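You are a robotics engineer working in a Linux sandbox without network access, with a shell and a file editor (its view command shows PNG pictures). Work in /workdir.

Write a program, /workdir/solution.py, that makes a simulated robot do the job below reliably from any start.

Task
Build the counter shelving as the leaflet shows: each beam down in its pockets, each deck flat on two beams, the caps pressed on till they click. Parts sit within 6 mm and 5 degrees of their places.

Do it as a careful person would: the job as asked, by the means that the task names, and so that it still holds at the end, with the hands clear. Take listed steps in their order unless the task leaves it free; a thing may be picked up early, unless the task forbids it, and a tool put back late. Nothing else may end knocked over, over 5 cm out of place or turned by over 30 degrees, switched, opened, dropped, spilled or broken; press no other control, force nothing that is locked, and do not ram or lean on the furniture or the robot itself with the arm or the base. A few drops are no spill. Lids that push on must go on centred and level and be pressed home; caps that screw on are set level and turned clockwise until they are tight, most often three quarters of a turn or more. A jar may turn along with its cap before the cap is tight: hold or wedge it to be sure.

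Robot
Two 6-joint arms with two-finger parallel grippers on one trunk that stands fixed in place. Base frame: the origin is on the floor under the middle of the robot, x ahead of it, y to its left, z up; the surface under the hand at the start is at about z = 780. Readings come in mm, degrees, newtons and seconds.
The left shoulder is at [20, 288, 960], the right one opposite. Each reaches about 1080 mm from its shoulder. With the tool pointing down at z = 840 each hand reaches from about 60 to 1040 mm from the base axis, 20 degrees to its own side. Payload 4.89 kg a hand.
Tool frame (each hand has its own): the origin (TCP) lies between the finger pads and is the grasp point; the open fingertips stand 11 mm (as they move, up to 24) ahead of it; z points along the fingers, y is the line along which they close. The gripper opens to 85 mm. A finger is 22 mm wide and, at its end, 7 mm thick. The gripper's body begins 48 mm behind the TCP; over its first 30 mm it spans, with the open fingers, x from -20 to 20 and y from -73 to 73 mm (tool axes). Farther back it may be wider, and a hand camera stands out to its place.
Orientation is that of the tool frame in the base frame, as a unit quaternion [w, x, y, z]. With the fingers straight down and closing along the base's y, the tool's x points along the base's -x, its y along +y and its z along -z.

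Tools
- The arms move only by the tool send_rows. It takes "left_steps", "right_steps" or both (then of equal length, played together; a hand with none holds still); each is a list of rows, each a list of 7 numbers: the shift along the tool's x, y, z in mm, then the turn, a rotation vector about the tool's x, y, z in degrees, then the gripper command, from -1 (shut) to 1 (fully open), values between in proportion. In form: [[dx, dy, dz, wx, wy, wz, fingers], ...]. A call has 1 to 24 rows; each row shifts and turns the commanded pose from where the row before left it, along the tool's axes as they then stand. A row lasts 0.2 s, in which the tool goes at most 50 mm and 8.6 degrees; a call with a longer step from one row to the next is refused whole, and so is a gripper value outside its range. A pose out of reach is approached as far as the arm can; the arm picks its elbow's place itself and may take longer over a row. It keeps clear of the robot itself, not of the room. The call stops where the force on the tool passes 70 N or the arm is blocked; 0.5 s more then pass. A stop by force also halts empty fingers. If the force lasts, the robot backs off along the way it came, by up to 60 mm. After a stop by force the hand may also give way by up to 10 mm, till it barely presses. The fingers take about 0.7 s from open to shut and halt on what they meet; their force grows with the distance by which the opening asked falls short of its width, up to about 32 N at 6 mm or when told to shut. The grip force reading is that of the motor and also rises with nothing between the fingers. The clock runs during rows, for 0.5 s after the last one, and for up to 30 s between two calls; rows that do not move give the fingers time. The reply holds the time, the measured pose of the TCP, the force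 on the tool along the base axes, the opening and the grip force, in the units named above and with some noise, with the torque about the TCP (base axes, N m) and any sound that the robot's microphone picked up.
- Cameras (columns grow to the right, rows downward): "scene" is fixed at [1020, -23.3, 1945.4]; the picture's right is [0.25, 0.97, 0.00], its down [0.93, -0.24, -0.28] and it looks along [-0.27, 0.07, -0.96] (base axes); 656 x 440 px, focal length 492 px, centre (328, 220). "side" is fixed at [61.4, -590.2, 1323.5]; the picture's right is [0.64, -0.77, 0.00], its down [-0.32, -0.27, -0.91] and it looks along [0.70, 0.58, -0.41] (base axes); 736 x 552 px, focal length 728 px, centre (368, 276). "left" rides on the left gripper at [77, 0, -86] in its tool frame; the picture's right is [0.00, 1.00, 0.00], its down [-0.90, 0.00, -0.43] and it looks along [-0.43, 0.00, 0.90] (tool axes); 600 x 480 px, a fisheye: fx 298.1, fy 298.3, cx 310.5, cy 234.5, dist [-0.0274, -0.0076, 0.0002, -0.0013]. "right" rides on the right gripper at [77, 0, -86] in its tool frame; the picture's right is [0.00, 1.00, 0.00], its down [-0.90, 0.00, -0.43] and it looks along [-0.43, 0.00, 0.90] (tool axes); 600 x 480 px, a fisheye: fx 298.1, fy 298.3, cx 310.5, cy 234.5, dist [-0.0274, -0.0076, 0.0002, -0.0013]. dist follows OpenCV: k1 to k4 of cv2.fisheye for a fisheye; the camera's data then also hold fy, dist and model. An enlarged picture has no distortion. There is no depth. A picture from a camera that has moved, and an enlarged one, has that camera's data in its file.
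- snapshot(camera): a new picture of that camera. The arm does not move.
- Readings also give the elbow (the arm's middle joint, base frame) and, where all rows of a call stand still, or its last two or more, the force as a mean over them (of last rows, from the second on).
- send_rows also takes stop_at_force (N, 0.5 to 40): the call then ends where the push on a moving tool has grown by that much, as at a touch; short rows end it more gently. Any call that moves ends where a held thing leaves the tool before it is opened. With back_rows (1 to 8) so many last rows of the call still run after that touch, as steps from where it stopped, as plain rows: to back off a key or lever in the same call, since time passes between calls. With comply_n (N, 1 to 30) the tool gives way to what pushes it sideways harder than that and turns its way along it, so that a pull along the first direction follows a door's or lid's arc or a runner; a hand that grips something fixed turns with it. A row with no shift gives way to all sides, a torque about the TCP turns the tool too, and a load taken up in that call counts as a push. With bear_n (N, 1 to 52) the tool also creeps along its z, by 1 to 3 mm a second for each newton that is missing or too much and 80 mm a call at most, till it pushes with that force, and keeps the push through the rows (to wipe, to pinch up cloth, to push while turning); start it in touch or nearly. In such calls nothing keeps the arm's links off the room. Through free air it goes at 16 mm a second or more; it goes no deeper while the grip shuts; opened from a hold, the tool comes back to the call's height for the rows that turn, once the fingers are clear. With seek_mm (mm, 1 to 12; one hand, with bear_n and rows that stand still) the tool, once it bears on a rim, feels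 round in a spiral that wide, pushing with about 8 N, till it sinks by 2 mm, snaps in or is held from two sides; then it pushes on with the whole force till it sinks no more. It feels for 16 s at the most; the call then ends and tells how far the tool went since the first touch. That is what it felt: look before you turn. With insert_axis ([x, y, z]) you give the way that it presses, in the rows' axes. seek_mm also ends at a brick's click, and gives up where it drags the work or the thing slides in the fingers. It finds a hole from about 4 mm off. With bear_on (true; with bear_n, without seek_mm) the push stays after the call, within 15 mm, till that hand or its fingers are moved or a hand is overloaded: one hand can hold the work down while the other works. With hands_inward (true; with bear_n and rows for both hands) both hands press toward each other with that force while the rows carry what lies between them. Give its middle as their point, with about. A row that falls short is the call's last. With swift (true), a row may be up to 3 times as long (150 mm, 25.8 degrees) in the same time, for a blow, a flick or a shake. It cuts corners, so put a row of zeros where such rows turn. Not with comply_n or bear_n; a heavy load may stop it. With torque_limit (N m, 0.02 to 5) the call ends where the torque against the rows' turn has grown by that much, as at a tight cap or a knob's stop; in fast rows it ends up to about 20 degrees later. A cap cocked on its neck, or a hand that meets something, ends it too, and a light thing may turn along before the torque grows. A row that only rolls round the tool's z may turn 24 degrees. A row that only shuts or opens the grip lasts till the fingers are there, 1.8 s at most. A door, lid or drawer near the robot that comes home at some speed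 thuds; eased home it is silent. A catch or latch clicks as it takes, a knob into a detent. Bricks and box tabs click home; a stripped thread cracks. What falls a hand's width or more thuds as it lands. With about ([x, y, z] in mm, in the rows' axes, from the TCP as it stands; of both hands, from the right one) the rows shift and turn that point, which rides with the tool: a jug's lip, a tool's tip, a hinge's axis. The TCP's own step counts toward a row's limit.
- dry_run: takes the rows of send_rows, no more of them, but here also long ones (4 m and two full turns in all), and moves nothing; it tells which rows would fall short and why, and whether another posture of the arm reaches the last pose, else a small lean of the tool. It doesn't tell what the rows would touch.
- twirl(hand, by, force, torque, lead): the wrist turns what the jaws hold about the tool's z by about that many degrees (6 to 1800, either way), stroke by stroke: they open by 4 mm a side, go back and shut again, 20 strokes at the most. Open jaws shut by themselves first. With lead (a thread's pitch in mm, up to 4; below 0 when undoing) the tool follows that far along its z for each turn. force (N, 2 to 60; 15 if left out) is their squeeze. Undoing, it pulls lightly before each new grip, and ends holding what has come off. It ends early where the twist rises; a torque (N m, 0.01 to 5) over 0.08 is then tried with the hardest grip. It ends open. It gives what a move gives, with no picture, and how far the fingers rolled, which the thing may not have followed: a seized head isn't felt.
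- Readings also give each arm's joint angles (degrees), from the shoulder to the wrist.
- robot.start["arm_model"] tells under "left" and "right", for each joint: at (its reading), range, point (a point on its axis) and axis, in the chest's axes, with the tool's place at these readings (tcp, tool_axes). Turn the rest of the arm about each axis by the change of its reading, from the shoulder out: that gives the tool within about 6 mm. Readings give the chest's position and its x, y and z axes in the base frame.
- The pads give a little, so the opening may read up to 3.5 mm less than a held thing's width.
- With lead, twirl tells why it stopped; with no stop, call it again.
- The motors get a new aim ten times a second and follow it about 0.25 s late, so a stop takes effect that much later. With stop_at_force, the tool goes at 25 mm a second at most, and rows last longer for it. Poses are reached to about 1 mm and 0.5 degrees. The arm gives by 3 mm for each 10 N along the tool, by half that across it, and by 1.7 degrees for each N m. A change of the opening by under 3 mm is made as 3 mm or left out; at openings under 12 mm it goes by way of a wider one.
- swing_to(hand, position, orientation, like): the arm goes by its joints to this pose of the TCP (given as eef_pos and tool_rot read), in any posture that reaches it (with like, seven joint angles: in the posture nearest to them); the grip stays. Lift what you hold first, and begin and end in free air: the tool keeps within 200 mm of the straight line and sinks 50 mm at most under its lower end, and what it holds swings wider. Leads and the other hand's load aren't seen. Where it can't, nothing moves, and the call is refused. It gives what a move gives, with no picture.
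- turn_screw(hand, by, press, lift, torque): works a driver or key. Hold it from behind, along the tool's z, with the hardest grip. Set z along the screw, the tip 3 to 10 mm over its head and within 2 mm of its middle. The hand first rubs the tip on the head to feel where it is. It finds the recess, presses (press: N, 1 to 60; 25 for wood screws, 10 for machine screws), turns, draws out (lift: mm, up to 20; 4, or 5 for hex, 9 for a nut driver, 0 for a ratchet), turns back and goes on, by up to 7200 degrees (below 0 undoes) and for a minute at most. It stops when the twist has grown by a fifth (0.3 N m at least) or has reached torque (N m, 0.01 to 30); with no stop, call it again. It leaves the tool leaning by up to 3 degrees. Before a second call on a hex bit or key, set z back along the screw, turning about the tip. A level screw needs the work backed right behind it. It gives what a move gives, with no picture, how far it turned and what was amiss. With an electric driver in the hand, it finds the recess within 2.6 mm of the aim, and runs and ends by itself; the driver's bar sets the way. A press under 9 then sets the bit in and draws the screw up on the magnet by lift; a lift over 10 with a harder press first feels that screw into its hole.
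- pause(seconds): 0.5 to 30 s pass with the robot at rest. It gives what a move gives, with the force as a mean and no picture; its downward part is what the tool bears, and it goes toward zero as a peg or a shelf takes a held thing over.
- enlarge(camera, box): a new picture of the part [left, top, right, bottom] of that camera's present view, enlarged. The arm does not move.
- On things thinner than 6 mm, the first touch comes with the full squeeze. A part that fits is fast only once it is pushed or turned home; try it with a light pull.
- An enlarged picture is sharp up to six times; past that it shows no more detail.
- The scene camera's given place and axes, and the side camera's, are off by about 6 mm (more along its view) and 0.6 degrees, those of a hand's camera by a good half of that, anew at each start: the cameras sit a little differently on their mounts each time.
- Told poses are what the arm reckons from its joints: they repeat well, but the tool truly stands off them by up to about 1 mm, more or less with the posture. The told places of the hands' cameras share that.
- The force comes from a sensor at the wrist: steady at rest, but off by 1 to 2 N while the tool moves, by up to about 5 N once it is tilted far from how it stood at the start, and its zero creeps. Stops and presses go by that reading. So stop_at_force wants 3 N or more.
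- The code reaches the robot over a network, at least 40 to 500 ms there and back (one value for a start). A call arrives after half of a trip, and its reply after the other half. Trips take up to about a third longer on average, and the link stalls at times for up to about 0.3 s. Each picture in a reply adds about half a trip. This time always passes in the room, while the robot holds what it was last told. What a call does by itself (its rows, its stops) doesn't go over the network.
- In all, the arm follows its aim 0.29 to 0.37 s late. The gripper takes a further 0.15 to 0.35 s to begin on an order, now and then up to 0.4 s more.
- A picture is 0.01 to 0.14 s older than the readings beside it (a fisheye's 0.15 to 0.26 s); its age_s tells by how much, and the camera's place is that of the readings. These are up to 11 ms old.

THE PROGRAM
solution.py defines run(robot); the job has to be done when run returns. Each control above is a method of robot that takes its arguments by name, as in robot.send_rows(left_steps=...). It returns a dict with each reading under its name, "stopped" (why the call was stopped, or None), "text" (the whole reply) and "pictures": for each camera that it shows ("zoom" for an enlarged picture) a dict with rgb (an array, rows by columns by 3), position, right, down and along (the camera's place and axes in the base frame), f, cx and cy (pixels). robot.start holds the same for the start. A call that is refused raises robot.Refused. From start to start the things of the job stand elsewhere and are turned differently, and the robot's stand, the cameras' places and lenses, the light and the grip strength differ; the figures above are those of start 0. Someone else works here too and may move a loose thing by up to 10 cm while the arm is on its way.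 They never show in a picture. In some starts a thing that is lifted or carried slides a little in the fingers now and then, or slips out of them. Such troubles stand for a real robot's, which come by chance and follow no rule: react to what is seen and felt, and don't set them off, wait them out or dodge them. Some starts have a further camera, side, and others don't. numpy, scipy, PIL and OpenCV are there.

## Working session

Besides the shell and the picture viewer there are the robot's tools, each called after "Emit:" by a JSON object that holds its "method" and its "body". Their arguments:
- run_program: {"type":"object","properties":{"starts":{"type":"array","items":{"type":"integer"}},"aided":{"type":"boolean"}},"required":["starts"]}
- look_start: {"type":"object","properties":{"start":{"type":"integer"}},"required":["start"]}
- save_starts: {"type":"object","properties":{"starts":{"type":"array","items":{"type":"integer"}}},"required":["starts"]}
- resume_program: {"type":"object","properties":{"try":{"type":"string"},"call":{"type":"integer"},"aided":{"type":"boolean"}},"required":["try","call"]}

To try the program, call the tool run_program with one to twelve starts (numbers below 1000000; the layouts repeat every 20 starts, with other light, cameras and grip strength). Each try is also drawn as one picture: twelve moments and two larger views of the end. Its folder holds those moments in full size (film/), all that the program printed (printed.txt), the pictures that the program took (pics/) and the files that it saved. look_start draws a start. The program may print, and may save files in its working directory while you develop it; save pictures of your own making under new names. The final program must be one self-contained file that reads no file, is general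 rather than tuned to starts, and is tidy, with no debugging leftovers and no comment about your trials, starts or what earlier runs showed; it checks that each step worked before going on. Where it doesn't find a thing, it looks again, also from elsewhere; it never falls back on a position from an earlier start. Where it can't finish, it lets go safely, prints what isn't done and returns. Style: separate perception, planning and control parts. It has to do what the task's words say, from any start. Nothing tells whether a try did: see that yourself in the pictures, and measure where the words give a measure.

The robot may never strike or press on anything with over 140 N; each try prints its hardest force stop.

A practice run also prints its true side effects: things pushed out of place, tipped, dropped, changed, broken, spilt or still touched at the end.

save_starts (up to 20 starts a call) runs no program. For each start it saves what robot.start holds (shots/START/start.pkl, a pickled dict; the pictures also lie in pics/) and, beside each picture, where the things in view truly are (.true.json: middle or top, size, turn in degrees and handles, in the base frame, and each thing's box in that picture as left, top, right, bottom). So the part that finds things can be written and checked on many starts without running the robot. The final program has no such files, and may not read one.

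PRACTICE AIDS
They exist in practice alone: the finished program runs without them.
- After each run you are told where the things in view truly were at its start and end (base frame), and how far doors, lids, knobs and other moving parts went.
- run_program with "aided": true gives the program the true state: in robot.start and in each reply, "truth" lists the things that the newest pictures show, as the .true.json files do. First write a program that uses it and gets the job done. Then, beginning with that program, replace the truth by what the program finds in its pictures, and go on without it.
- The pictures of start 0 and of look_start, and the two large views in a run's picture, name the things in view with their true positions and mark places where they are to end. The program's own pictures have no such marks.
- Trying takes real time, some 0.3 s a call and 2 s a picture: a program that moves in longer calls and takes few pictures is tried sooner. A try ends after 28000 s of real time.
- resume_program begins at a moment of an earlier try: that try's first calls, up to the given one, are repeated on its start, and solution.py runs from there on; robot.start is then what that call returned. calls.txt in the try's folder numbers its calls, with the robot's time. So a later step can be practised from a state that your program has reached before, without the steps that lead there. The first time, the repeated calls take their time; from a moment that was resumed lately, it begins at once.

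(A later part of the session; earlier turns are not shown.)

```bash
cd /workdir; cat src/p_job.py src/m_watch.py
```

```text
# ---------------------------------------------------------------- the job

MOST_MOVES, MOST_SEARCHES, MOST_DRAGS, MOST_HOOKINGS = 40, 3, 7, 4


class Job:
    """Works through the leaflet. Each move is chosen from the scene as it then is, so that a failed one is made good."""

    def __init__(self, rig):
        self.rig, self.arms = rig, list(rig.arms.values())
        self.lookout = Lookout(rig)
        self.handler = Handler(rig, self.lookout)
        self.inspected, self.far_part = [], None
        self.insertions = self.searches = self.drags = 0

    @property
    def scene(self):
        return self.lookout.scene

    def build(self):
        """Makes moves till the shelving is done, or till they no longer lead anywhere."""
        moves, built = 0, 0
        while moves < MOST_MOVES and self.searches <= MOST_SEARCHES and self.undone():
            try:
                self.move()
            except Trouble as trouble:
                log("TROUBLE", trouble)
                self.inspected = []
            moves += 1
            if self.scene and len(self.scene.built) > built:
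                built = len(self.scene.built)
                moves = self.searches = self.drags = 0
            checkpoint(self)

    def undone(self):
        slots = [slot for step in leaflet() for slot in step]
        return [slot for slot in slots if not self.scene or slot not in self.scene.built or slot in self.scene.unclicked]

    def move(self):
        if not self.scene:
            self.searches += 1
            return self.lookout.survey()
        if self.rig.shaken:
            self.searches += 1
            return self.lookout.search(None)
        if not self.scene.open_slots():
            return self.finish_cap(self.scene.unclicked[0])
        arm = next((arm for arm in self.arms if arm.load), None)
        try:
            if not arm:
                return self.fetch(self.scene.open_slots()[0].shape)
            return self.hook(arm) if self.far_part else self.deliver(arm)
        except Lost as lost:
            log("LOST", lost.place)
            self.lookout.search_near(lost.place)
            raise

    def fetch(self, shape):
        """Takes a part of this shape, or does what brings one nearer to being taken."""
        self.far_part = None
        self.lookout.catch_up(shape)
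        parts = [part for part in self.scene.loose if part.shape is shape]
        move = next_move(self.scene, self.arms, parts) or next_move(self.scene, self.arms, in_the_way(self.scene, parts))
        if move and move.part not in self.inspected:
            if not self.lookout.inspect(move.part, move.arm):
                return
            self.inspected.append(move.part)
            again = next_move(self.scene, self.arms, [move.part])
            if type(again) is not type(move) or again.cost > move.cost + 15:
                return
            move = again
        if not move:
            self.try_harder(shape, parts)
        elif isinstance(move, Pick) or self.drags < MOST_DRAGS or not self.take_hook(move.part):
            self.carry_out(move)

    def try_harder(self, shape, parts):
        """Where no plain move is in sight: looks closely at the known parts, stretches for them, then looks for others."""
        part = next((part for part in parts if part not in self.inspected), None)
        if part:
            self.inspected.append(part)
            return self.lookout.inspect(part, min(self.arms, key=lambda arm: np.linalg.norm(arm.shoulder - part.at)))
        for part in parts:
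            plan = self.drags < MOST_DRAGS and DragPlanner(self.scene, part, self.arms).drag(True)
            if plan:
                self.drags += 1
                return self.carry_out(plan[1])
        if not any(map(self.take_hook, parts)):
            self.searches += 1
            self.scene.failures.clear()
            self.lookout.search(shape)

    def carry_out(self, move):
        part, before = move.part, move.part.T
        self.inspected, self.insertions = [], 0
        log("MOVE", type(move).__name__, part.shape.kind, before, move.arm.side, move.cost, *([move.grasp.T] if isinstance(move, Pick) else [move.end, move.pressed, move.tools[0][:3, 3]]))
        passed = [Thing(part.shape, blend(before, move.end, t)) for t in np.linspace(0, 1, 8) if isinstance(move, Drag)]
        self.rig.stirred += [other.at for other in in_the_way(self.scene, [part, *passed]) if other.shape is POST]
        try:
            if isinstance(move, Pick):
                return self.handler.take(move)
            self.drags += 1
            part.T = self.handler.drag(move)
        except Trouble:
            self.rig.stirred.append(before[:3, 3])
            raise
        if self.lookout.inspect(part, move.arm, before):
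            self.inspected.append(part)

    def take_hook(self, part):
        """Sets about taking a beam with which to draw a part nearer. Tells whether there is a way."""
        self.drags, pick = 0, hook_pick(self.scene, self.arms, part)
        log("HOOK PICK", pick and pick.grasp.held)
        if pick and self.lookout.inspect(pick.part, pick.arm):
            planner = Planner(self.scene, pick.part, [pick.arm])
            for again in filter(planner.complete, planner.picks([pick.grasp])):
                self.far_part = part
                self.carry_out(again)
        return bool(pick)

    def hook(self, arm):
        """Draws the far part nearer with the held beam, till it can be lifted or the beam helps no more."""
        planner = DragPlanner(self.scene, self.far_part, self.arms)
        wanted = self.far_part in self.scene.loose and self.drags < MOST_HOOKINGS and not planner.removal(grasps_of(planner.part.shape))
        if self.drags:
            self.lookout.find_load(arm)
        plan = wanted and planner.drag(True, HookPlanner(self.scene, self.far_part, arm, arm.load.T))
        if plan:
            return self.carry_out(plan[1])
        self.far_part, self.drags = None, 0

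    def deliver(self, arm):
        """Builds the held part in if that is due and the grasp allows it, and else lays it down."""
        planner, grasp = Planner(self.scene, arm.held(), self.arms), held_grasp(arm)
        due = self.scene.open_slots()[0].shape is arm.load.shape and self.insertions < 2
        placing = due and planner.insertion(arm, grasp)
        if placing:
            self.insertions += 1
            log("INSERT", placing.slot, placing.cost)
            return self.handler.insert(arm, placing)
        placing = planner.staging(arm, grasp)
        if not placing:
            raise Trouble(f"there is no place to lay a {arm.load.shape.kind} down")
        log("STAGE", placing.poses[-1])
        return self.handler.put_down(arm, placing)

    def finish_cap(self, slot):
        self.searches += 1
        if self.handler.press_home(slot):
            self.scene.unclicked.remove(slot)
            self.searches = 0

    def wind_up(self):
        """Lays down what is still held, and takes both hands clear."""
        for arm in self.arms:
            with contextlib.suppress(Trouble):
                if arm.load:
                    self.insertions = math.inf
                    self.deliver(arm)
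            with contextlib.suppress(Trouble):
                arm.park(self.lookout.solids())


def run(robot):
    job = Job(Rig(robot))
    job.build()
    job.wind_up()
    undone = job.undone()
    print("Not done: " + ", ".join(map(str, undone)) if undone else "The shelving is built.")


# ---------------------------------------------------------------- control: keeping the scene up to date

SEAT_SLACK = {POST: np.array([2.0, 2.0, 8.0, 1.0, 1.0, 1.0]), BEAM: np.array([2.0, 2.0, 6.0, 0.3, 4.0, 1.0]),
              DECK: np.array([3.0, 3.0, 5.0, 3.0, 3.0, 2.0]), CAP: np.array([1.0, 1.0, 4.0, 1.0, 1.0, 1.0])}
UNKNOWN_BENCH = Shape("bench", [block((560, 1500), (-1200, 1200), (0, TABLE_Z + 265))])


def box_round(place, reach, height):
    """Two corners of the space over the bench round a place."""
    return np.r_[np.maximum(place - reach, BENCH[0])[:2], TABLE_Z], np.r_[np.minimum(place + reach, BENCH[1])[:2], TABLE_Z + height]


class Lookout:
    """Moves the hands' cameras about and keeps the scene true to what they show."""

    def __init__(self, rig):
        self.rig, self.scene = rig, None
        self.unseen, self.refuted = dict(COUNTS), {shape: [] for shape in COUNTS}

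    @property
    def free_arms(self):
        return [arm for arm in self.rig.arms.values() if not arm.load]

    def solids(self):
        return self.scene.solids() if self.scene else Solids([Thing(UNKNOWN_BENCH, np.eye(4)), Thing(TRUNK, np.eye(4))])

    def missing(self, shape, least_merit=0.0):
        """How many parts of a shape aren't known, or not that well."""
        known = [part for part in self.scene.loose if part.merit >= least_merit] + self.scene.shelving() + self.rig.loads()
        return max(COUNTS[shape] - sum(thing.shape is shape for thing in known), 0)

    def overview(self):
        views = []
        for arm in self.free_arms:
            arm.other.park(self.solids())
            for q in overview_postures(arm.space(self.solids()), arm.side):
                if arm.go(q, self.solids()):
                    views.append(self.rig.picture(arm.side, OVERVIEW_CROP))
        return views

    def survey(self):
        """Calibrates the cameras and finds everything on the bench."""
        for arm in self.rig.arms.values():
            arm.straight(shifted(arm.aim, max(TABLE_Z + 370 - arm.aim[2, 3], 0) * Z), 40.0)
        views = self.overview()
        calibrate(views)
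        learn_table_tone(views)
        stand = find_stand(views)
        known = [stand] if stand else []
        tray = find_tray(views, known)
        base = tray and find_base(views, known, Thing(BASE, shifted(tray.T, PLATE_THICKNESS * Z)))
        if not base:
            raise Trouble("the base plate wasn't found")
        self.scene = Scene(tray, stand, base)
        self.detect(views)
        self.scene.clutter = Clutter(views, self.scene.things(), tray)
        self.peek(views, POST)

    def detect(self, views, low=BENCH[0], high=BENCH[1] + 63 * Z):
        """Adds to the scene the missing parts that the views show between two corners."""
        for shape in (shape for shape in COUNTS if self.missing(shape, SURE_MERIT)):
            found = find_parts(shape, views, self.scene.things(), self.missing(shape, SURE_MERIT), low, high)
            log("found", shape.kind, [(part.at, part.merit) for part in found] if len(found) < 3 else len(found))
            for part in found:
                self.admit(part)
            self.unseen[shape] = min(self.unseen[shape], self.missing(shape, SURE_MERIT))

    def admit(self, part):
        """Takes a newly found part into the scene. One that is seen well takes the place of one that isn't."""
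        shape, sure = part.shape, part.merit > SURE_MERIT
        if sure and not self.missing(shape):
            self.scene.loose.remove(min((other for other in self.scene.loose if other.shape is shape), key=lambda other: other.merit))
        if self.missing(shape) and (sure or all(math.dist(part.at, place) > 120 for place in self.refuted[shape])):
            self.scene.loose.append(part)
            if self.scene.clutter:
                self.scene.clutter.leave_out([part])

    def peek(self, views, shape):
        """Looks into the places that the views leave hidden, while a part of this shape is missing."""
        views, done = list(views), np.zeros((1, 3))
        for _ in range(3):
            spots = hidden_places(self.scene, views)
            spots = spots[spatial.distance.cdist(spots, done).min(1) > 100]
            if len(spots) < 4 or not self.missing(shape, SURE_MERIT):
                return
            close = spatial.distance.cdist(spots, spots) < 130
            spots = spots[close[close.sum(1).argmax()]]
            done = np.vstack([done, spots.mean(0)])
            log("peek", done[-1], len(spots))
            views += self.views(self.free_arms, spots, 260.0, 3)
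            self.detect(views, *box_round(done[-1], 280, 63))

    def search(self, shape):
        """Looks over the whole bench again, and gives up the parts of this shape that were never seen well."""
        views = self.overview()
        if self.rig.shaken:
            self.find_fixtures(views)
        self.scene.loose = [part for part in self.scene.loose if part.shape is not shape or part.merit > SURE_MERIT]
        self.refresh(views)
        self.detect(views)
        self.detect(views, *box_round(self.scene.base.at, 170, 290))
        self.peek(views, shape)
        self.unseen[shape] = self.missing(shape, SURE_MERIT)

    def find_fixtures(self, views):
        """Finds the stand, the tray and the shelving anew."""
        scene, self.rig.shaken = self.scene, False
        scene.stand = find_stand(views) or scene.stand
        known = [scene.stand] if scene.stand else []
        tray, shelving = find_tray(views, known), find_base(views, known, joined(scene.shelving()))
        log("fixtures", tray and inv(scene.tray.T) @ tray.T, shelving and inv(scene.base.T) @ shelving.T)
        if tray:
            scene.move_tray(tray.T)
        if shelving:
            scene.move_shelving(shelving.T)

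    def catch_up(self, shape):
        """Looks again where things may have been moved unseen, and all over if a part of this shape has gone."""
        places = [place[:2] for place in self.rig.stirred]
        for k, place in enumerate(places):
            if all(math.dist(place, other) > 130 for other in places[:k]):
                log("stirred", place)
                self.search_near(np.r_[place, TABLE_Z])
        if self.missing(shape) > self.unseen[shape]:
            log("one has gone")
            self.search(shape)
        self.rig.stirred.clear()

    def view(self, arms, points, distance, earlier=(), subject=None):
        """A picture of some points from the best new side that one of the arms can reach, or None."""
        hiders, options = Solids(self.scene.things(subject)), []
        for arm in arms:
            space = Space(arm.kinematics, self.solids(), arm.parked_other, arm.opening, arm.load)
            found = viewpoints(space, arm.q, points, hiders, distance, new_side([view.eye for view in earlier], subject))
            options += [(cost, arm, q) for cost, q in itertools.islice(found, 3)]
        for _, arm, q in sorted(options, key=lambda option: option[0]):
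            arm.other.park(self.solids())
            if arm.go(q, self.solids()):
                return self.rig.picture_of(arm, padded(points, 28))
        return None

    def views(self, arms, points, distance, count, subject=None):
        views = []
        for _ in range(count):
            views += filter(None, [self.view(arms, points, distance, views, subject)])
        return views

    def inspect(self, part, arm, *other_poses):
        """Looks closely at a loose part. Tells whether it lies about where it was thought to, or at one of the other poses."""
        shape, poses = part.shape, (part.T, *other_poses)
        points = np.vstack([apply(T, shape.spheres[::1 + len(poses) * len(shape.spheres) // 24, :3]) for T in poses])
        views = self.views([arm], points, VIEW_DISTANCE[shape.kind], 2, part)
        others = self.scene.things(part)
        tries = [fit(part, views, others, (3, 1.5, 1), np.full(6, 2.0)), fit(part, views, others)]
        tries = [way_up(tried, views, others) for tried in tries]
        tries += [fit_part(shape, T, views, others) for T in poses]
        merits = [merit(tried, views, others) - 0.1 * self.scene.floats(tried, part) - 0.015 * min(k, 2) for k, tried in enumerate(tries)]
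        log("inspect", shape.kind, part.at, merits, [gap(t.T, part.T) for t in tries])
        if max(merits) < SURE_MERIT:
            tries += find_parts(shape, views, others, 1, *box_round(points.mean(0), 200, 63))
            merits += [tried.merit - 0.1 for tried in tries[len(merits):]]
            log("  wider", merits[-1], tries[-1].at)
        if max(merits) > 0.42:
            part.T, part.merit = tries[int(np.argmax(merits))].T, max(merits)
            self.refresh(views, part)
            return True
        self.scene.loose.remove(part)
        self.refuted[shape] += [part.at] * (part.merit < SURE_MERIT)
        self.search_near(part.at, views)
        return False

    def refresh(self, views, *without):
        """Fits the loose parts that these views show well, and forgets those that have gone."""
        for part in [part for part in self.scene.loose if not any(part is other for other in without)]:
            others = self.scene.things(part)
            shown = [len(s.edges) for s in sightings_of(part, views, others)]
            if sum(shown) > 0.3 * len(part.shape.edges):
                fitted = fit(part, views, others, slack=np.array([3.0, 3.0, 3.0, 4.0, 4.0, 4.0]))
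                if fitted.score > 0.55 and len(shown) > 1:
                    part.T = fitted.T
                elif fitted.score < 0.35 and colour_share(part, views, others) < 0.4:
                    log("gone", part.shape.kind, part.at, fitted.score)
                    self.scene.loose.remove(part)
                    self.rig.stirred.append(part.at)

    def search_near(self, place, views=()):
        """Looks for missing parts within a good hand's length of a place."""
        points = place * (1, 1, 0) + sheet((-150, 150), (-150, 150), 75) + (TABLE_Z + 30) * Z
        views = [*views, *self.views(self.free_arms, points, 330.0, 3)]
        self.refresh(views)
        self.detect(views, *box_round(place, 260, 63))
        if np.linalg.norm((place - self.scene.base.at)[:2]) < 250:
            self.detect(views, *box_round(self.scene.base.at, 170, 290))

    def glance(self, part, arm):
        """A last look at a part from just before the touch, to see that it is still there."""
        views, others = self.pictures_of(arm, padded(part.spheres()[:, :3], 20)), self.scene.things(part)
        if shown_edges(part, views, others) < 25:
            return
        fitted = fit(part, views, others, (4, 2, 1), np.full(6, 1.5))
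        log("glance", fitted.score, fitted.support, fitted.at - part.at, gap(fitted.T, part.T)[1])
        if fitted.score < 0.4:
            raise Trouble(f"a {part.shape.kind} has moved")
        part.T = fitted.T

    def watch(self, arm, tools, points):
        """Sets the other hand's camera beside the way that an arm is about to go. Tells whether it could."""
        helper, solids = arm.other, self.solids()
        postures = filter(lambda q: q is not None, (arm.space(solids).posture(T) for T in tools))
        swept = np.vstack([arm.spheres(q) for q in (arm.q, *postures)]) + (0, 0, 0, 12)
        hiders = Solids([*self.scene.things(), arm.hand(tools[-1])])
        space = Space(helper.kinematics, solids, swept, helper.width)
        found = viewpoints(space, helper.q, points, hiders, 300.0, along_level(unit(tools[-1][:3, 1] * (1, 1, 0) - 0.01 * X)))
        return any(helper.go(q, solids) for _, q in itertools.islice(found, 3))

    def find_load(self, arm, views=None):
        """Fits the part in a hand to pictures. Tells whether they agree with where it is then taken to be."""
        held, others = arm.held(), self.scene.things()
        if views is None:
            views = self.pictures_of(arm, padded(held.spheres()[:, :3], 25))
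        for view in views:
            view.blockers = [blocker for blocker in view.blockers if blocker.shape is not held.shape]
        closing = np.abs(arm.load.T[1, :3]) > 0.7
        loose, tight = np.r_[np.where(closing, 1.5, 8.0), np.where(closing, 10.0, 1.0)], np.r_[[1.0] * 3, np.where(closing, 0.05, 0.5)]
        side_on = shown_edges(held, [view for view in views if view.camera is not self.rig.cameras[arm.side]], others) > 20
        well_seen = side_on or held.shape in (POST, DECK)
        sag = unit(arm.T[:3, 1] * arm.T[2, 1] - Z)
        sunk = [Thing(held.shape, shifted(held.T, depth * sag)) for depth in (0, 5, 10)[:3 if well_seen else 1]]
        best = best_fit(sunk, views, others, (4, 3, 1.5, 1), loose if well_seen else tight)
        if best.score < 0.7:
            slips = [arm.T @ pose((x, 0, z + 12), rot(Y, turn)) @ pose(-12 * Z) @ arm.load.T
                     for turn in both(0, 5, 11, 20, 30) for x, z in ((0, 0), (7, 0), (-7, 0), (0, 7))]
            other = best_fit([Thing(held.shape, T) for T in slips], views, others, (6, 4, 2, 1), loose)
            best = other if other.score > best.score + (0.03 if side_on else 0.25) else best
        log("load", len(views), side_on, best.score, best.support, inv(held.T) @ best.T)
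        if best.score > 0.3:
            arm.load.T = inv(arm.T) @ best.T
        return best.score > 0.3 or shown_edges(held, views, others) < 25

    def find_shelving(self, views, side_views=(), hiders=()):
        """Fits the shelving to a hand's pictures, ties the other hand's to it, and finds the lean of each post."""
        scene = self.scene
        others = [*scene.things(*scene.shelving()), *hiders]
        for group in (views, side_views):
            whole = joined(scene.shelving())
            if shown_edges(whole, group, others) < 35:
                log("shelving not in view")
                continue
            whole = fit(whole, group, others, (5, 3, 1.5, 1), np.array([3.0, 3.0, 1.5, 0.2, 0.2, 0.7]))
            log("shelving", whole.score, whole.support, inv(scene.base.T) @ whole.T)
            if whole.score < 0.35:
                self.rig.shaken = True
                raise Trouble("the shelving isn't where it was")
            if group is views:
                scene.move_shelving(whole.T)
            for view in group:
                view.registration = scene.base.T @ inv(whole.T) @ view.registration
        for slot, post in scene.built.items():
            if slot.shape is POST:
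                fitted = fit(post, [*views, *side_views], [*scene.things(post), *hiders], (3, 1.5, 1), np.array([0.7, 0.7, 0.3, 0.3, 0.3, 0.3]))
                if fitted.score > 0.5 and fitted.support > 25:
                    post.T = fitted.T
                log("  post", slot.i, slot.j, fitted.score, fitted.support, apply(inv(scene.base.T) @ post.T, 125 * Z) - apply(slot.local, 125 * Z))

    def seated(self, slot, T, views):
        """Whether a part lies at its seat T, going by these views or, if they leave a doubt, by closer ones."""
        others = self.scene.things(self.scene.built.get(slot))
        for closer in (False, True):
            if closer:
                self.scene.built[slot] = Thing(slot.shape, T)
                views = self.views(self.free_arms, apply(T, WATCHED[slot.shape]), 260.0, 3, self.scene.built[slot])
                del self.scene.built[slot]
                self.find_shelving(views, hiders=[Thing(slot.shape, T)])
            part = fit(Thing(slot.shape, T), views, others, (5, 3, 1.5, 1), SEAT_SLACK[slot.shape])
            distance, angle = gap(part.T, T)
            log("SEATED", slot, part.score, part.support, inv(T) @ part.T)
            if part.score > 0.45 and distance < 3.5 and angle < 3.5:
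                return True
        self.detect(views, *box_round(self.scene.base.at, 170, 290))
        for part in self.scene.loose:
            if part.shape is slot.shape and any(np.all(np.less(gap(part.T @ S, T), (4, 5))) for S in part.shape.symmetries):
                self.scene.loose.remove(part)
                return True
        return False

    def pictures_of(self, arm, *groups):
        """A picture from where the hand stands of each group of points that its camera can see."""
        pictures = (self.rig.picture_of(arm, points) for points in groups)
        return [picture for picture in pictures if picture]
```

```bash
cd /workdir; cat src/n_handle.py src/k_arm.py
```

```text
# ---------------------------------------------------------------- control: handling parts

ENTRY = {POST: SOCKET_DEPTH, BEAM: POCKET_HEIGHT, DECK: DECK_CLEAT, CAP: CAP_HEIGHT - CAP_ROOF}
DRAG_PRESS, GIVE = 8.0, 0.5


class Handler:
    """Takes parts, draws them nearer, lays them down and builds them in."""

    def __init__(self, rig, lookout):
        self.rig, self.lookout = rig, lookout

    @property
    def scene(self):
        return self.lookout.scene

    def travel(self, arm, T, opening=None):
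        solids = self.scene.solids()
        arm.other.park(solids)
        if opening is not None:
            arm.back_off(solids)
            arm.set_opening(opening)
        q = arm.kinematics.posture(T)
        if q is None or not arm.go(q, solids):
            raise Trouble(f"the {arm.side} arm has no way there")

    @contextlib.contextmanager
    def attempt(self, arm, T):
        """Notes a failure at the tool pose T, and then backs the hand out the way it came."""
        try:
            yield
        except Trouble:
            self.scene.failures.append(T)
            arm.retrace()
            raise

    def take(self, pick):
        arm, part, planned = pick.arm, pick.part, pick.T
        with self.attempt(arm, planned):
            self.travel(arm, shifted(planned, pick.back), pick.opening)
        self.lookout.glance(part, arm)
        T = pick.T
        with self.attempt(arm, T):
            arm.reach(shifted(T, 28 * unit(pick.back)), 14.0)
            stopped = arm.reach(T, 5.0, stop_at_force=6)
            log("approach", stopped, inv(T) @ arm.T, arm.force)
            if stopped and gap(arm.T, T)[0] > 3:
                raise Trouble(f"the fingers met something on the way to a {part.shape.kind}")
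            self.lift(pick, [shifted(P, T[:3, 3] - planned[:3, 3]) for P in pick.lifts])
        if pick.pull is None:
            self.lookout.find_load(arm)
        else:
            self.pull_free(arm, pick.pull)

    def pull_free(self, arm, way):
        """Pulls the held part out of a wedge and lets go. If it sits tight, the other hand holds the tray down."""
        start, helper = arm.T, arm.other
        try:
            if not self.pull(arm, start, way, 12):
                hold = tray_hold(self.scene, helper, start[:3, 3], way)
                if hold is None:
                    raise Trouble("no hand can hold the tray")
                with self.attempt(helper, hold):
                    self.travel(helper, shifted(hold, 25 * Z), 0)
                    self.touch(helper, hold)
                    self.press(helper, 48)
                    self.rig.shaken = True
                    self.pull(arm, start, way, 58)
                helper.straight(shifted(helper.T, 30 * Z), 10.0, 1)
        finally:
            if arm.load:
                self.scene.loose.append(arm.held())
                self.scene.failures.append(start)
                self.release(arm)

    def pull(self, arm, start, way, most):
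        """Pulls step by step, with no more than so much force. Tells whether the hand came the whole way from start."""
        along, unloaded = unit(way), arm.force
        for _ in range(30):
            stopped = arm.straight(shifted(arm.aim, 2.5 * along), 2.5, 2)
            come, drag = (arm.T - start)[:3, 3] @ along, (unloaded - arm.force) @ along
            log("  pull", come, drag, arm.force, arm.other.force, arm.other.T[:3, 3])
            if stopped or drag > most or come > np.linalg.norm(way) + 15 * (drag > 8):
                break
        arm.straight(arm.T, 5.0, 2)
        return come > np.linalg.norm(way)

    def lift(self, pick, poses):
        """Shuts the fingers on a part and draws it out; puts it back if it doesn't come."""
        arm, part, grasp, mark = pick.arm, pick.part, pick.grasp, len(pick.arm.trail)
        try:
            arm.set_opening(0)
            log("shut", arm.width, grasp.width, arm.force, arm.reading("gripper_force"))
            if not -4.0 < arm.width - grasp.width < 5.0:
                raise Trouble(f"the fingers didn't shut on a {part.shape.kind}")
            self.scene.loose.remove(part)
            arm.load, arm.grip = Thing(part.shape, grasp.held), arm.width
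            for P in poses:
                arm.creep(P, 12.0)
            log("lifted", arm.width, arm.force)
            if not -4.0 < arm.width - grasp.width < 1.5:
                raise Trouble(f"a {part.shape.kind} lies askew in the fingers")
        except Lost:
            raise
        except Trouble:
            arm.retrace(mark)
            if arm.load:
                self.scene.loose.append(part)
            arm.load = None
            arm.set_opening(pick.opening)
            raise

    def release(self, arm):
        arm.load = None
        arm.set_opening(arm.width + 14)
        arm.straight(arm.aim @ pose(-30 * Z), 5.0, 1, stop_at_force=8)
        arm.trail = []

    def put_down(self, arm, placing):
        above, down = (P @ inv(arm.load.T) for P in placing.poses)
        with self.attempt(arm, down):
            self.travel(arm, above)
            self.lookout.find_load(arm)
            down = placing.poses[-1] @ inv(arm.load.T)
            arm.creep(shifted(down, 35 * Z))
            stopped = arm.reach(shifted(down, -10 * Z), 4.0, stop_at_force=5)
            log("put down", stopped, arm.T[2, 3] - down[2, 3])
            if arm.T[2, 3] - down[2, 3] > 15:
                raise Trouble(f"something lies where a {arm.load.shape.kind} was to go")
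        self.scene.loose.append(arm.held())
        self.release(arm)

    def drag(self, drag):
        """Moves a part along with the shut fingertips or a held beam. Returns the pose that it should then have."""
        arm, part, planned = drag.arm, drag.part, drag.part.T
        with self.attempt(arm, drag.tools[0]):
            self.travel(arm, shifted(drag.tools[0], 12 * Z), 0)
        self.lookout.glance(part, arm)
        tools = [shifted(T, (part.at - planned[:3, 3]) * (1, 1, 0)) for T in drag.tools]
        with self.attempt(arm, drag.tools[0]):
            arm.creep(shifted(tools[0], 10 * Z))
            done = self.draw(arm, tools) if drag.pressed else self.push(arm, tools)
        arm.straight(shifted(arm.T, 12 * Z - 6 * (not drag.pressed) * unit(tools[-1][:3, 3] - tools[0][:3, 3])), 5.0, 1, stop_at_force=8)
        self.scene.failures.append(drag.tools[0])
        self.scene.drag_goals[part] = drag.goals
        return blend(planned, drag.end, done)

    def draw(self, arm, tools):
        """Presses on a part from above and keeps that press along the tool poses. Returns the share of the way that it held."""
        arm.rest()
        unloaded = arm.force
        stopped = arm.reach(shifted(tools[0], -12 * Z), 2.0, 1, stop_at_force=3)
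        log("touch", bool(stopped), arm.T[:3, 3] - tools[0][:3, 3], arm.force - unloaded)
        if not stopped:
            raise Trouble("the fingertips didn't meet the part that they were to draw")
        arm.straight(shifted(arm.aim, -DRAG_PRESS * GIVE * Z), 2.0, 2)
        level = arm.T[2, 3]
        for done, (A, B) in enumerate(zip(tools, tools[1:])):
            push = arm.force - unloaded
            log("  drag", done, arm.T[:3, 3] - tools[0][:3, 3], push)
            rise = np.clip(0.7 * GIVE * (push[2] - DRAG_PRESS), -3, 3)
            if np.linalg.norm(push[:2]) > 12 or arm.T[2, 3] < level - 7 \
                    or arm.straight(shifted(arm.aim, B[:3, 3] - A[:3, 3] + rise * Z), 5.0, 2, stop_at_force=14):
                return max(done - 1, 0) / (len(tools) - 1)
        return 1.0

    def push(self, arm, tools):
        """Sets the fingertips down beside a part and pushes it along. Returns the share of the way that it went."""
        if arm.reach(tools[0], 2.0, 1, stop_at_force=4):
            if arm.T[2, 3] > tools[0][2, 3] + 3:
                raise Trouble("the fingertips met something beside the part that they were to push")
            arm.straight(shifted(arm.T, 2 * Z), 2.0, 1)
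        way = (tools[-1][:3, 3] - tools[0][:3, 3]) * (1, 1, 0)
        stopped = arm.straight(shifted(arm.aim, way), 5.0, 2, stop_at_force=8)
        log("push", bool(stopped), arm.T[:3, 3] - tools[0][:3, 3], way, arm.force)
        return float(np.clip((arm.T[:3, 3] - tools[0][:3, 3]) @ way / (way @ way), 0, 1))

    def look_at_work(self, arm, watched, close):
        """Pictures of the shelving and the held part, by the working hand and by the one that watches."""
        whole, spots = [thing.corners() for thing in self.scene.shelving()], []
        if arm.load:
            held = arm.held()
            whole.append(padded(held.spheres()[::4, :3], 15))
            spots = [padded(spot, 22) for spot in apply(held.T, SIGHTS[held.shape]) if close and arm.sees(spot)]
        return (self.lookout.pictures_of(arm, np.vstack(whole), *spots[:1]),
                self.lookout.pictures_of(arm.other, np.vstack(whole)) if watched else [])

    def locate(self, arm, slot, watched, close):
        """Finds the shelving and the held part anew."""
        views, side_views = self.look_at_work(arm, watched, close)
        self.lookout.find_shelving(views, side_views)
        if not self.lookout.find_load(arm, views + side_views):
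            raise Trouble(f"the {slot} isn't where the fingers took it")

    def align(self, arm, slot, offsets, grip, watched, close):
        """Brings the held part to the first of the poses, given from its seat, that were planned for this grip."""
        for _ in range(3):
            self.locate(arm, slot, watched, close)
            poses = [self.scene.seat(slot) @ offset for offset in offsets]
            slid = np.greater(gap(inv(grip), inv(arm.load.T)), (2.5, 1.5)).any()
            if slid and not Planner(self.scene, arm.held(), [arm]).placing(arm, held_grasp(arm), poses, 0.0, slot):
                raise Trouble(f"the {slot} has slid too far in the fingers")
            distance, angle = gap(arm.held().T, poses[0])
            log("align", poses[0][:3, 3] - arm.held().at, angle, slid)
            arm.creep(poses[0] @ inv(arm.load.T), 5.0, 4.0)
            if distance < 2.5 and angle < 1.5:
                return

    def descend(self, arm, slot, offset, watched):
        """Lowers the held part onto its seat, with more force only once it has entered. Tells whether it got there."""
        def height():
            return arm.held().at[2] - (self.scene.seat(slot) @ offset)[2, 3]

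        margin = 4 if slot.shape is CAP else 2.5
        for force in (6, 12, 20):
            stopped = arm.reach(shifted(self.scene.seat(slot) @ offset, -7 * Z) @ inv(arm.load.T), 3.0, 1, stop_at_force=force)
            log("descend", force, bool(stopped), arm.held().at - (self.scene.seat(slot) @ offset)[:3, 3], arm.force, arm.reading("wrist_torque"))
            if abs(height()) > margin and force < 20:
                self.locate(arm, slot, watched, False)
                log("  then", height())
            if not stopped or height() < margin or height() > ENTRY[slot.shape] - 4:
                break
        if not stopped:
            arm.straight(arm.T, 5.0, 1)
        return -4 < height() < margin

    def press(self, arm, most):
        """Presses straight down, harder step by step, till a click is heard. Tells whether there was one."""
        start, heard = arm.aim, len(self.rig.sounds)
        for depth in np.arange(2.5, 40, 2.5):
            stopped = arm.straight(shifted(start, -depth * Z), 2.5, 2)
            log("  press", depth, arm.T[2, 3] - start[2, 3], arm.force, self.rig.sounds[heard:])
            if stopped or self.clicked(heard) or arm.force[2] > most or arm.T[2, 3] < start[2, 3] - 12:
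                break
        return self.clicked(heard)

    def clicked(self, since):
        return any("snap" in sound or "click" in sound for sound in self.rig.sounds[since:])

    def insert(self, arm, placing):
        slot, heard, grip = placing.slot, len(self.rig.sounds), arm.load.T
        offsets = [inv(self.scene.seat(slot)) @ P for P in placing.poses]
        tools = [P @ inv(arm.load.T) for P in placing.poses]
        with self.attempt(arm, tools[-1]):
            self.travel(arm, tools[0])
            points = np.vstack([apply(placing.poses[k], WATCHED[slot.shape]) for k in (0, -2, -1)])
            watched = self.lookout.watch(arm, [tools[-1] @ pose(-45 * Z), *tools], points)
            log("watched", watched, (arm.other.T @ CAMERA_MOUNT)[:3, 3] - placing.poses[-1][:3, 3])
            self.align(arm, slot, offsets, grip, watched, False)
            for k in range(1, len(offsets) - 1):
                arm.creep(self.scene.seat(slot) @ offsets[k] @ inv(arm.load.T), 5.0)
                self.align(arm, slot, offsets[k:], grip, watched, True)
            for retries in (2, 1, 0):
                mark = len(arm.trail)
                if self.descend(arm, slot, offsets[-1], watched):
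                    break
                if not retries:
                    raise Trouble(f"the {slot} doesn't go in")
                arm.retrace(mark)
                self.align(arm, slot, offsets[-2:], grip, watched, True)
        if slot.shape is CAP and not self.clicked(heard):
            self.press(arm, 36)
            arm.straight(arm.T, 5.0, 2)
        self.release(arm)
        views, side_views = self.look_at_work(arm, watched, False)
        self.lookout.find_shelving(views, side_views, [Thing(slot.shape, self.scene.seat(slot) @ offsets[-1])])
        seat = self.scene.seat(slot) @ offsets[-1]
        if not self.lookout.seated(slot, seat, views + side_views):
            raise Trouble(f"the {slot} isn't in its place")
        self.scene.built[slot] = Thing(slot.shape, seat)
        if slot.shape is CAP and not self.clicked(heard):
            self.scene.unclicked.append(slot)

    def press_home(self, slot):
        """Presses a cap that sits on its post with the shut fingertips. Tells whether it clicked."""
        top = apply(self.scene.built[slot].T, CAP_HEIGHT / 2 * Z)
        plan = fingertip_press(self.scene, self.lookout.free_arms, top)
        if not plan:
            raise Trouble(f"no hand can press on the {slot}")
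        arm, T = plan
        with self.attempt(arm, T):
            self.travel(arm, shifted(T, 25 * Z), 0)
            self.lookout.find_shelving(self.look_at_work(arm, False, False)[0])
            self.touch(arm, shifted(T, apply(self.scene.built[slot].T, CAP_HEIGHT / 2 * Z) - top))
            clicked = self.press(arm, 56)
        arm.straight(shifted(arm.T, 30 * Z), 10.0, 1)
        return clicked

    def touch(self, arm, T):
        """Lowers the hand till its fingertips meet what should lie under them at this pose."""
        arm.creep(shifted(T, 12 * Z))
        if not arm.reach(shifted(T, -8 * Z), 3.0, 1, stop_at_force=5):
            raise Trouble("the fingertips didn't meet what they were to press")


# ---------------------------------------------------------------- control: arms and cameras

class Trouble(Exception):
    """A step didn't go as planned."""


class Lost(Trouble):
    """A part has left the fingers of a hand."""

    def __init__(self, arm):
        super().__init__(f"a part has slipped out of the {arm.side} hand")
        self.place = arm.T[:3, 3]


class Arm:
    """Turns tool poses into rows, and keeps track of the commanded pose and of what the hand holds."""

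    def __init__(self, rig, side):
        self.rig, self.side = rig, side
        self.kinematics = Kinematics(side, rig.robot.start)
        self.aim, self.opening, self.load = self.T, min(self.width, MAX_OPENING), None
        self.grip, self.trail = 0.0, []
        self.shoulder = self.kinematics.base * self.kinematics.flip
        resting = pose((400, 450 if side == "left" else -450, TABLE_Z + 370), np.diag([-1.0, 1.0, -1.0]))
        self.resting = next(q for q in self.kinematics.inverse(resting) if q[4] > 0)

    def reading(self, name):
        return np.array(self.rig.reply[f"{self.side}_{name}"], float)

    @property
    def T(self):
        w, x, y, z = self.reading("tool_rot")
        return pose(self.reading("eef_pos"), Rotation.from_quat([x, y, z, w]).as_matrix())

    @property
    def q(self):
        return self.reading("joint angles")[[0, 1, 3, 4, 5, 6]]

    @property
    def force(self):
        return self.reading("ft_force")

    @property
    def width(self):
        return float(self.reading("grip_width"))

    @property
    def other(self):
        return self.rig.arms["left" if self.side == "right" else "right"]

    def held(self):
        return Thing(self.load.shape, self.T @ self.load.T)

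    def hand(self, T=None):
        return Thing(hand_shape(max(round(self.width), 0)), self.T if T is None else T)

    def sees(self, point):
        """Whether the hand itself leaves its camera a clear line to a point."""
        return not Solids([self.hand()]).hide((self.T @ CAMERA_MOUNT)[:3, 3], point[None])[0]

    def spheres(self, q):
        T, joints = self.kinematics.chain(q)
        load = [moved(T, self.load.spheres()[::3])] if self.load else []
        return np.vstack([*link_spheres(joints), moved(T, hand_spheres(round(MAX_OPENING))[::4]), *load])

    def parked(self):
        return self.spheres(self.resting)

    @property
    def parked_other(self):
        """The other arm once it has made way. It stays over the bench while it holds something."""
        return self.other.spheres(self.other.q) if self.other.load else self.other.parked

    def space(self, solids):
        return Space(self.kinematics, solids, self.other.spheres(self.other.q), self.width, self.load)

    def back_off(self, solids):
        """Feels its way out of a tight place."""
        door = self.space(solids).exit(self.T)
        if gap(door, self.T)[0] > 1:
            self.reach(door, 5.0, stop_at_force=8)

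    def go(self, q, solids):
        """Goes round the solids to a posture, the last stretch by feel if it is tight. Tells whether there was a way."""
        self.back_off(solids)
        space, goal = self.space(solids), self.kinematics.forward(q)
        door = space.exit(goal)
        points = space.path(self.q, q if door is goal else space.posture(door))
        if points:
            self.follow(points)
            if door is not goal:
                self.creep(goal)
        return bool(points)

    def park(self, solids):
        if not self.load and sweep(self.q, self.resting) > 30 and not self.go(self.resting, solids):
            raise Trouble(f"the {self.side} arm has no way back")

    def send(self, poses, **options):
        """Goes through the poses, a row each. Returns why it was stopped, or None."""
        fingers = 2 * self.opening / MAX_OPENING - 1
        for first in range(0, len(poses), 24):
            chunk = [self.aim, *poses[first:first + 24]]
            steps = [inv(a) @ b for a, b in zip(chunk, chunk[1:])]
            rows = [[*np.round(s[:3, 3], 3).tolist(), *np.round(turn_of(s[:3, :3]), 4).tolist(), fingers] for s in steps]
            stopped = self.rig.call("send_rows", **{self.side + "_steps": rows}, **options)["stopped"]
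            self.aim = self.T if stopped else chunk[-1]
            if "thud" in str(self.rig.reply.get("heard")):
                self.rig.stirred.append(chunk[len(chunk) // 2][:3, 3])
            if self.load and self.width < 0.5 * self.grip:
                self.load = None
                raise Lost(self)
            if stopped:
                return stopped
        distance, angle = gap(self.T, self.aim)
        if distance > 3 + 0.7 * np.linalg.norm(self.force) or angle > 2 + 3 * np.linalg.norm(self.reading("wrist_torque")) \
                or not self.kinematics.inverse(self.aim):
            # Where the arm falls short of a pose, later rows count from where it got.
            self.aim = self.T
        return None

    def follow(self, points, speed=45.0, settle=2):
        """Moves through postures, easing in and out. speed is in mm per row."""
        fine = [self.kinematics.forward(a + (b - a) * t) for a, b in zip(points, points[1:])
                for t in np.linspace(0, 1, 2 + int(sweep(a, b) / 3))[1:]]
        steps = [gap(a, b) for a, b in zip([self.aim] + fine, fine)]
        rows = np.cumsum([max(d / speed, a / min(7.0, speed / 3)) for d, a in steps])
        marks = np.r_[0.5, np.linspace(0.5, rows[-1] - 0.4, 1 + math.ceil(max(rows[-1] - 0.9, 0)))[1:]]
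        poses = [fine[min(i, len(fine) - 1)] for i in np.searchsorted(rows, marks)] + [fine[-1]] * (1 + settle)
        self.trail = []
        stopped = self.send(poses)
        if stopped:
            self.rest()
            raise Trouble(f"the {self.side} arm was stopped: {stopped}")
        if gap(self.T, self.aim)[0] > 3:
            self.aim = self.T

    def straight(self, T, speed=20.0, settle=0, **options):
        """Moves the tool along a line. Returns why it was stopped, or None."""
        distance, angle = gap(self.aim, T)
        self.trail.append(self.aim)
        count = max(1, math.ceil(max(distance / speed, angle / min(7.0, speed / 2))))
        return self.send([blend(self.aim, T, (i + 1) / count) for i in range(count)] + [T] * settle, **options)

    def reach(self, T, speed=20.0, settle=2, **options):
        """As straight, but makes up for the offset between the commanded and the measured pose."""
        return self.straight(pose(T[:3, 3] + self.aim[:3, 3] - self.T[:3, 3], T[:3, :3] @ self.T[:3, :3].T @ self.aim[:3, :3]),
                             speed, settle, **options)

    def creep(self, T, force=6.0, speed=5.0):
        """Reaches a pose by feel, where nothing should be in the way."""
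        if self.reach(T, speed, stop_at_force=force):
            self.rest()
            raise Trouble(f"the {self.side} hand met something")

    def retrace(self, mark=0):
        """Goes back along its straight moves, to where it stood when it had made so many of them."""
        for T in self.trail[mark:][::-1]:
            if gap(self.aim, T)[0] > 3:
                self.straight(T, 5.0, stop_at_force=12)
        del self.trail[mark:]

    def rest(self, rows=3):
        self.send([self.aim] * rows)

    def set_opening(self, opening):
        self.opening = float(np.clip(opening, 0, MAX_OPENING))
        self.send([self.aim])


class Rig:
    """The robot's arms and cameras and its latest readings.

    It notes the places where parts may have been stirred unseen, and whether the fixtures may have been shaken."""

    def __init__(self, robot):
        self.robot, self.reply, self.sounds, self.stirred, self.shaken = robot, robot.start, [], [], False
        self.arms = {side: Arm(self, side) for side in ("right", "left")}
        self.cameras = {name: Camera(p) for name, p in robot.start["pictures"].items()}

    def call(self, control, **arguments):
        try:
            self.reply = getattr(self.robot, control)(**arguments)
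        except self.robot.Refused as refusal:
            raise Trouble(f"{control} was refused: {refusal}") from refusal
        if self.reply.get("heard"):
            self.sounds.append(str(self.reply["heard"]))
        return self.reply

    def loads(self):
        return [arm.held() for arm in self.arms.values() if arm.load]

    def picture(self, name, crop):
        zoom = self.robot.enlarge(camera=name, box=crop)["pictures"]["zoom"]
        return View(zoom, self.cameras[name], [arm.hand() for arm in self.arms.values()] + self.loads(), self.arms[name].width)

    def picture_of(self, arm, points):
        """An enlarged picture of those points that a hand's camera has in view, or None."""
        camera = self.cameras[arm.side]
        crop = camera.crop(apply(inv(arm.T @ CAMERA_MOUNT @ camera.correction), points))
        return crop and self.picture(arm.side, crop)
```

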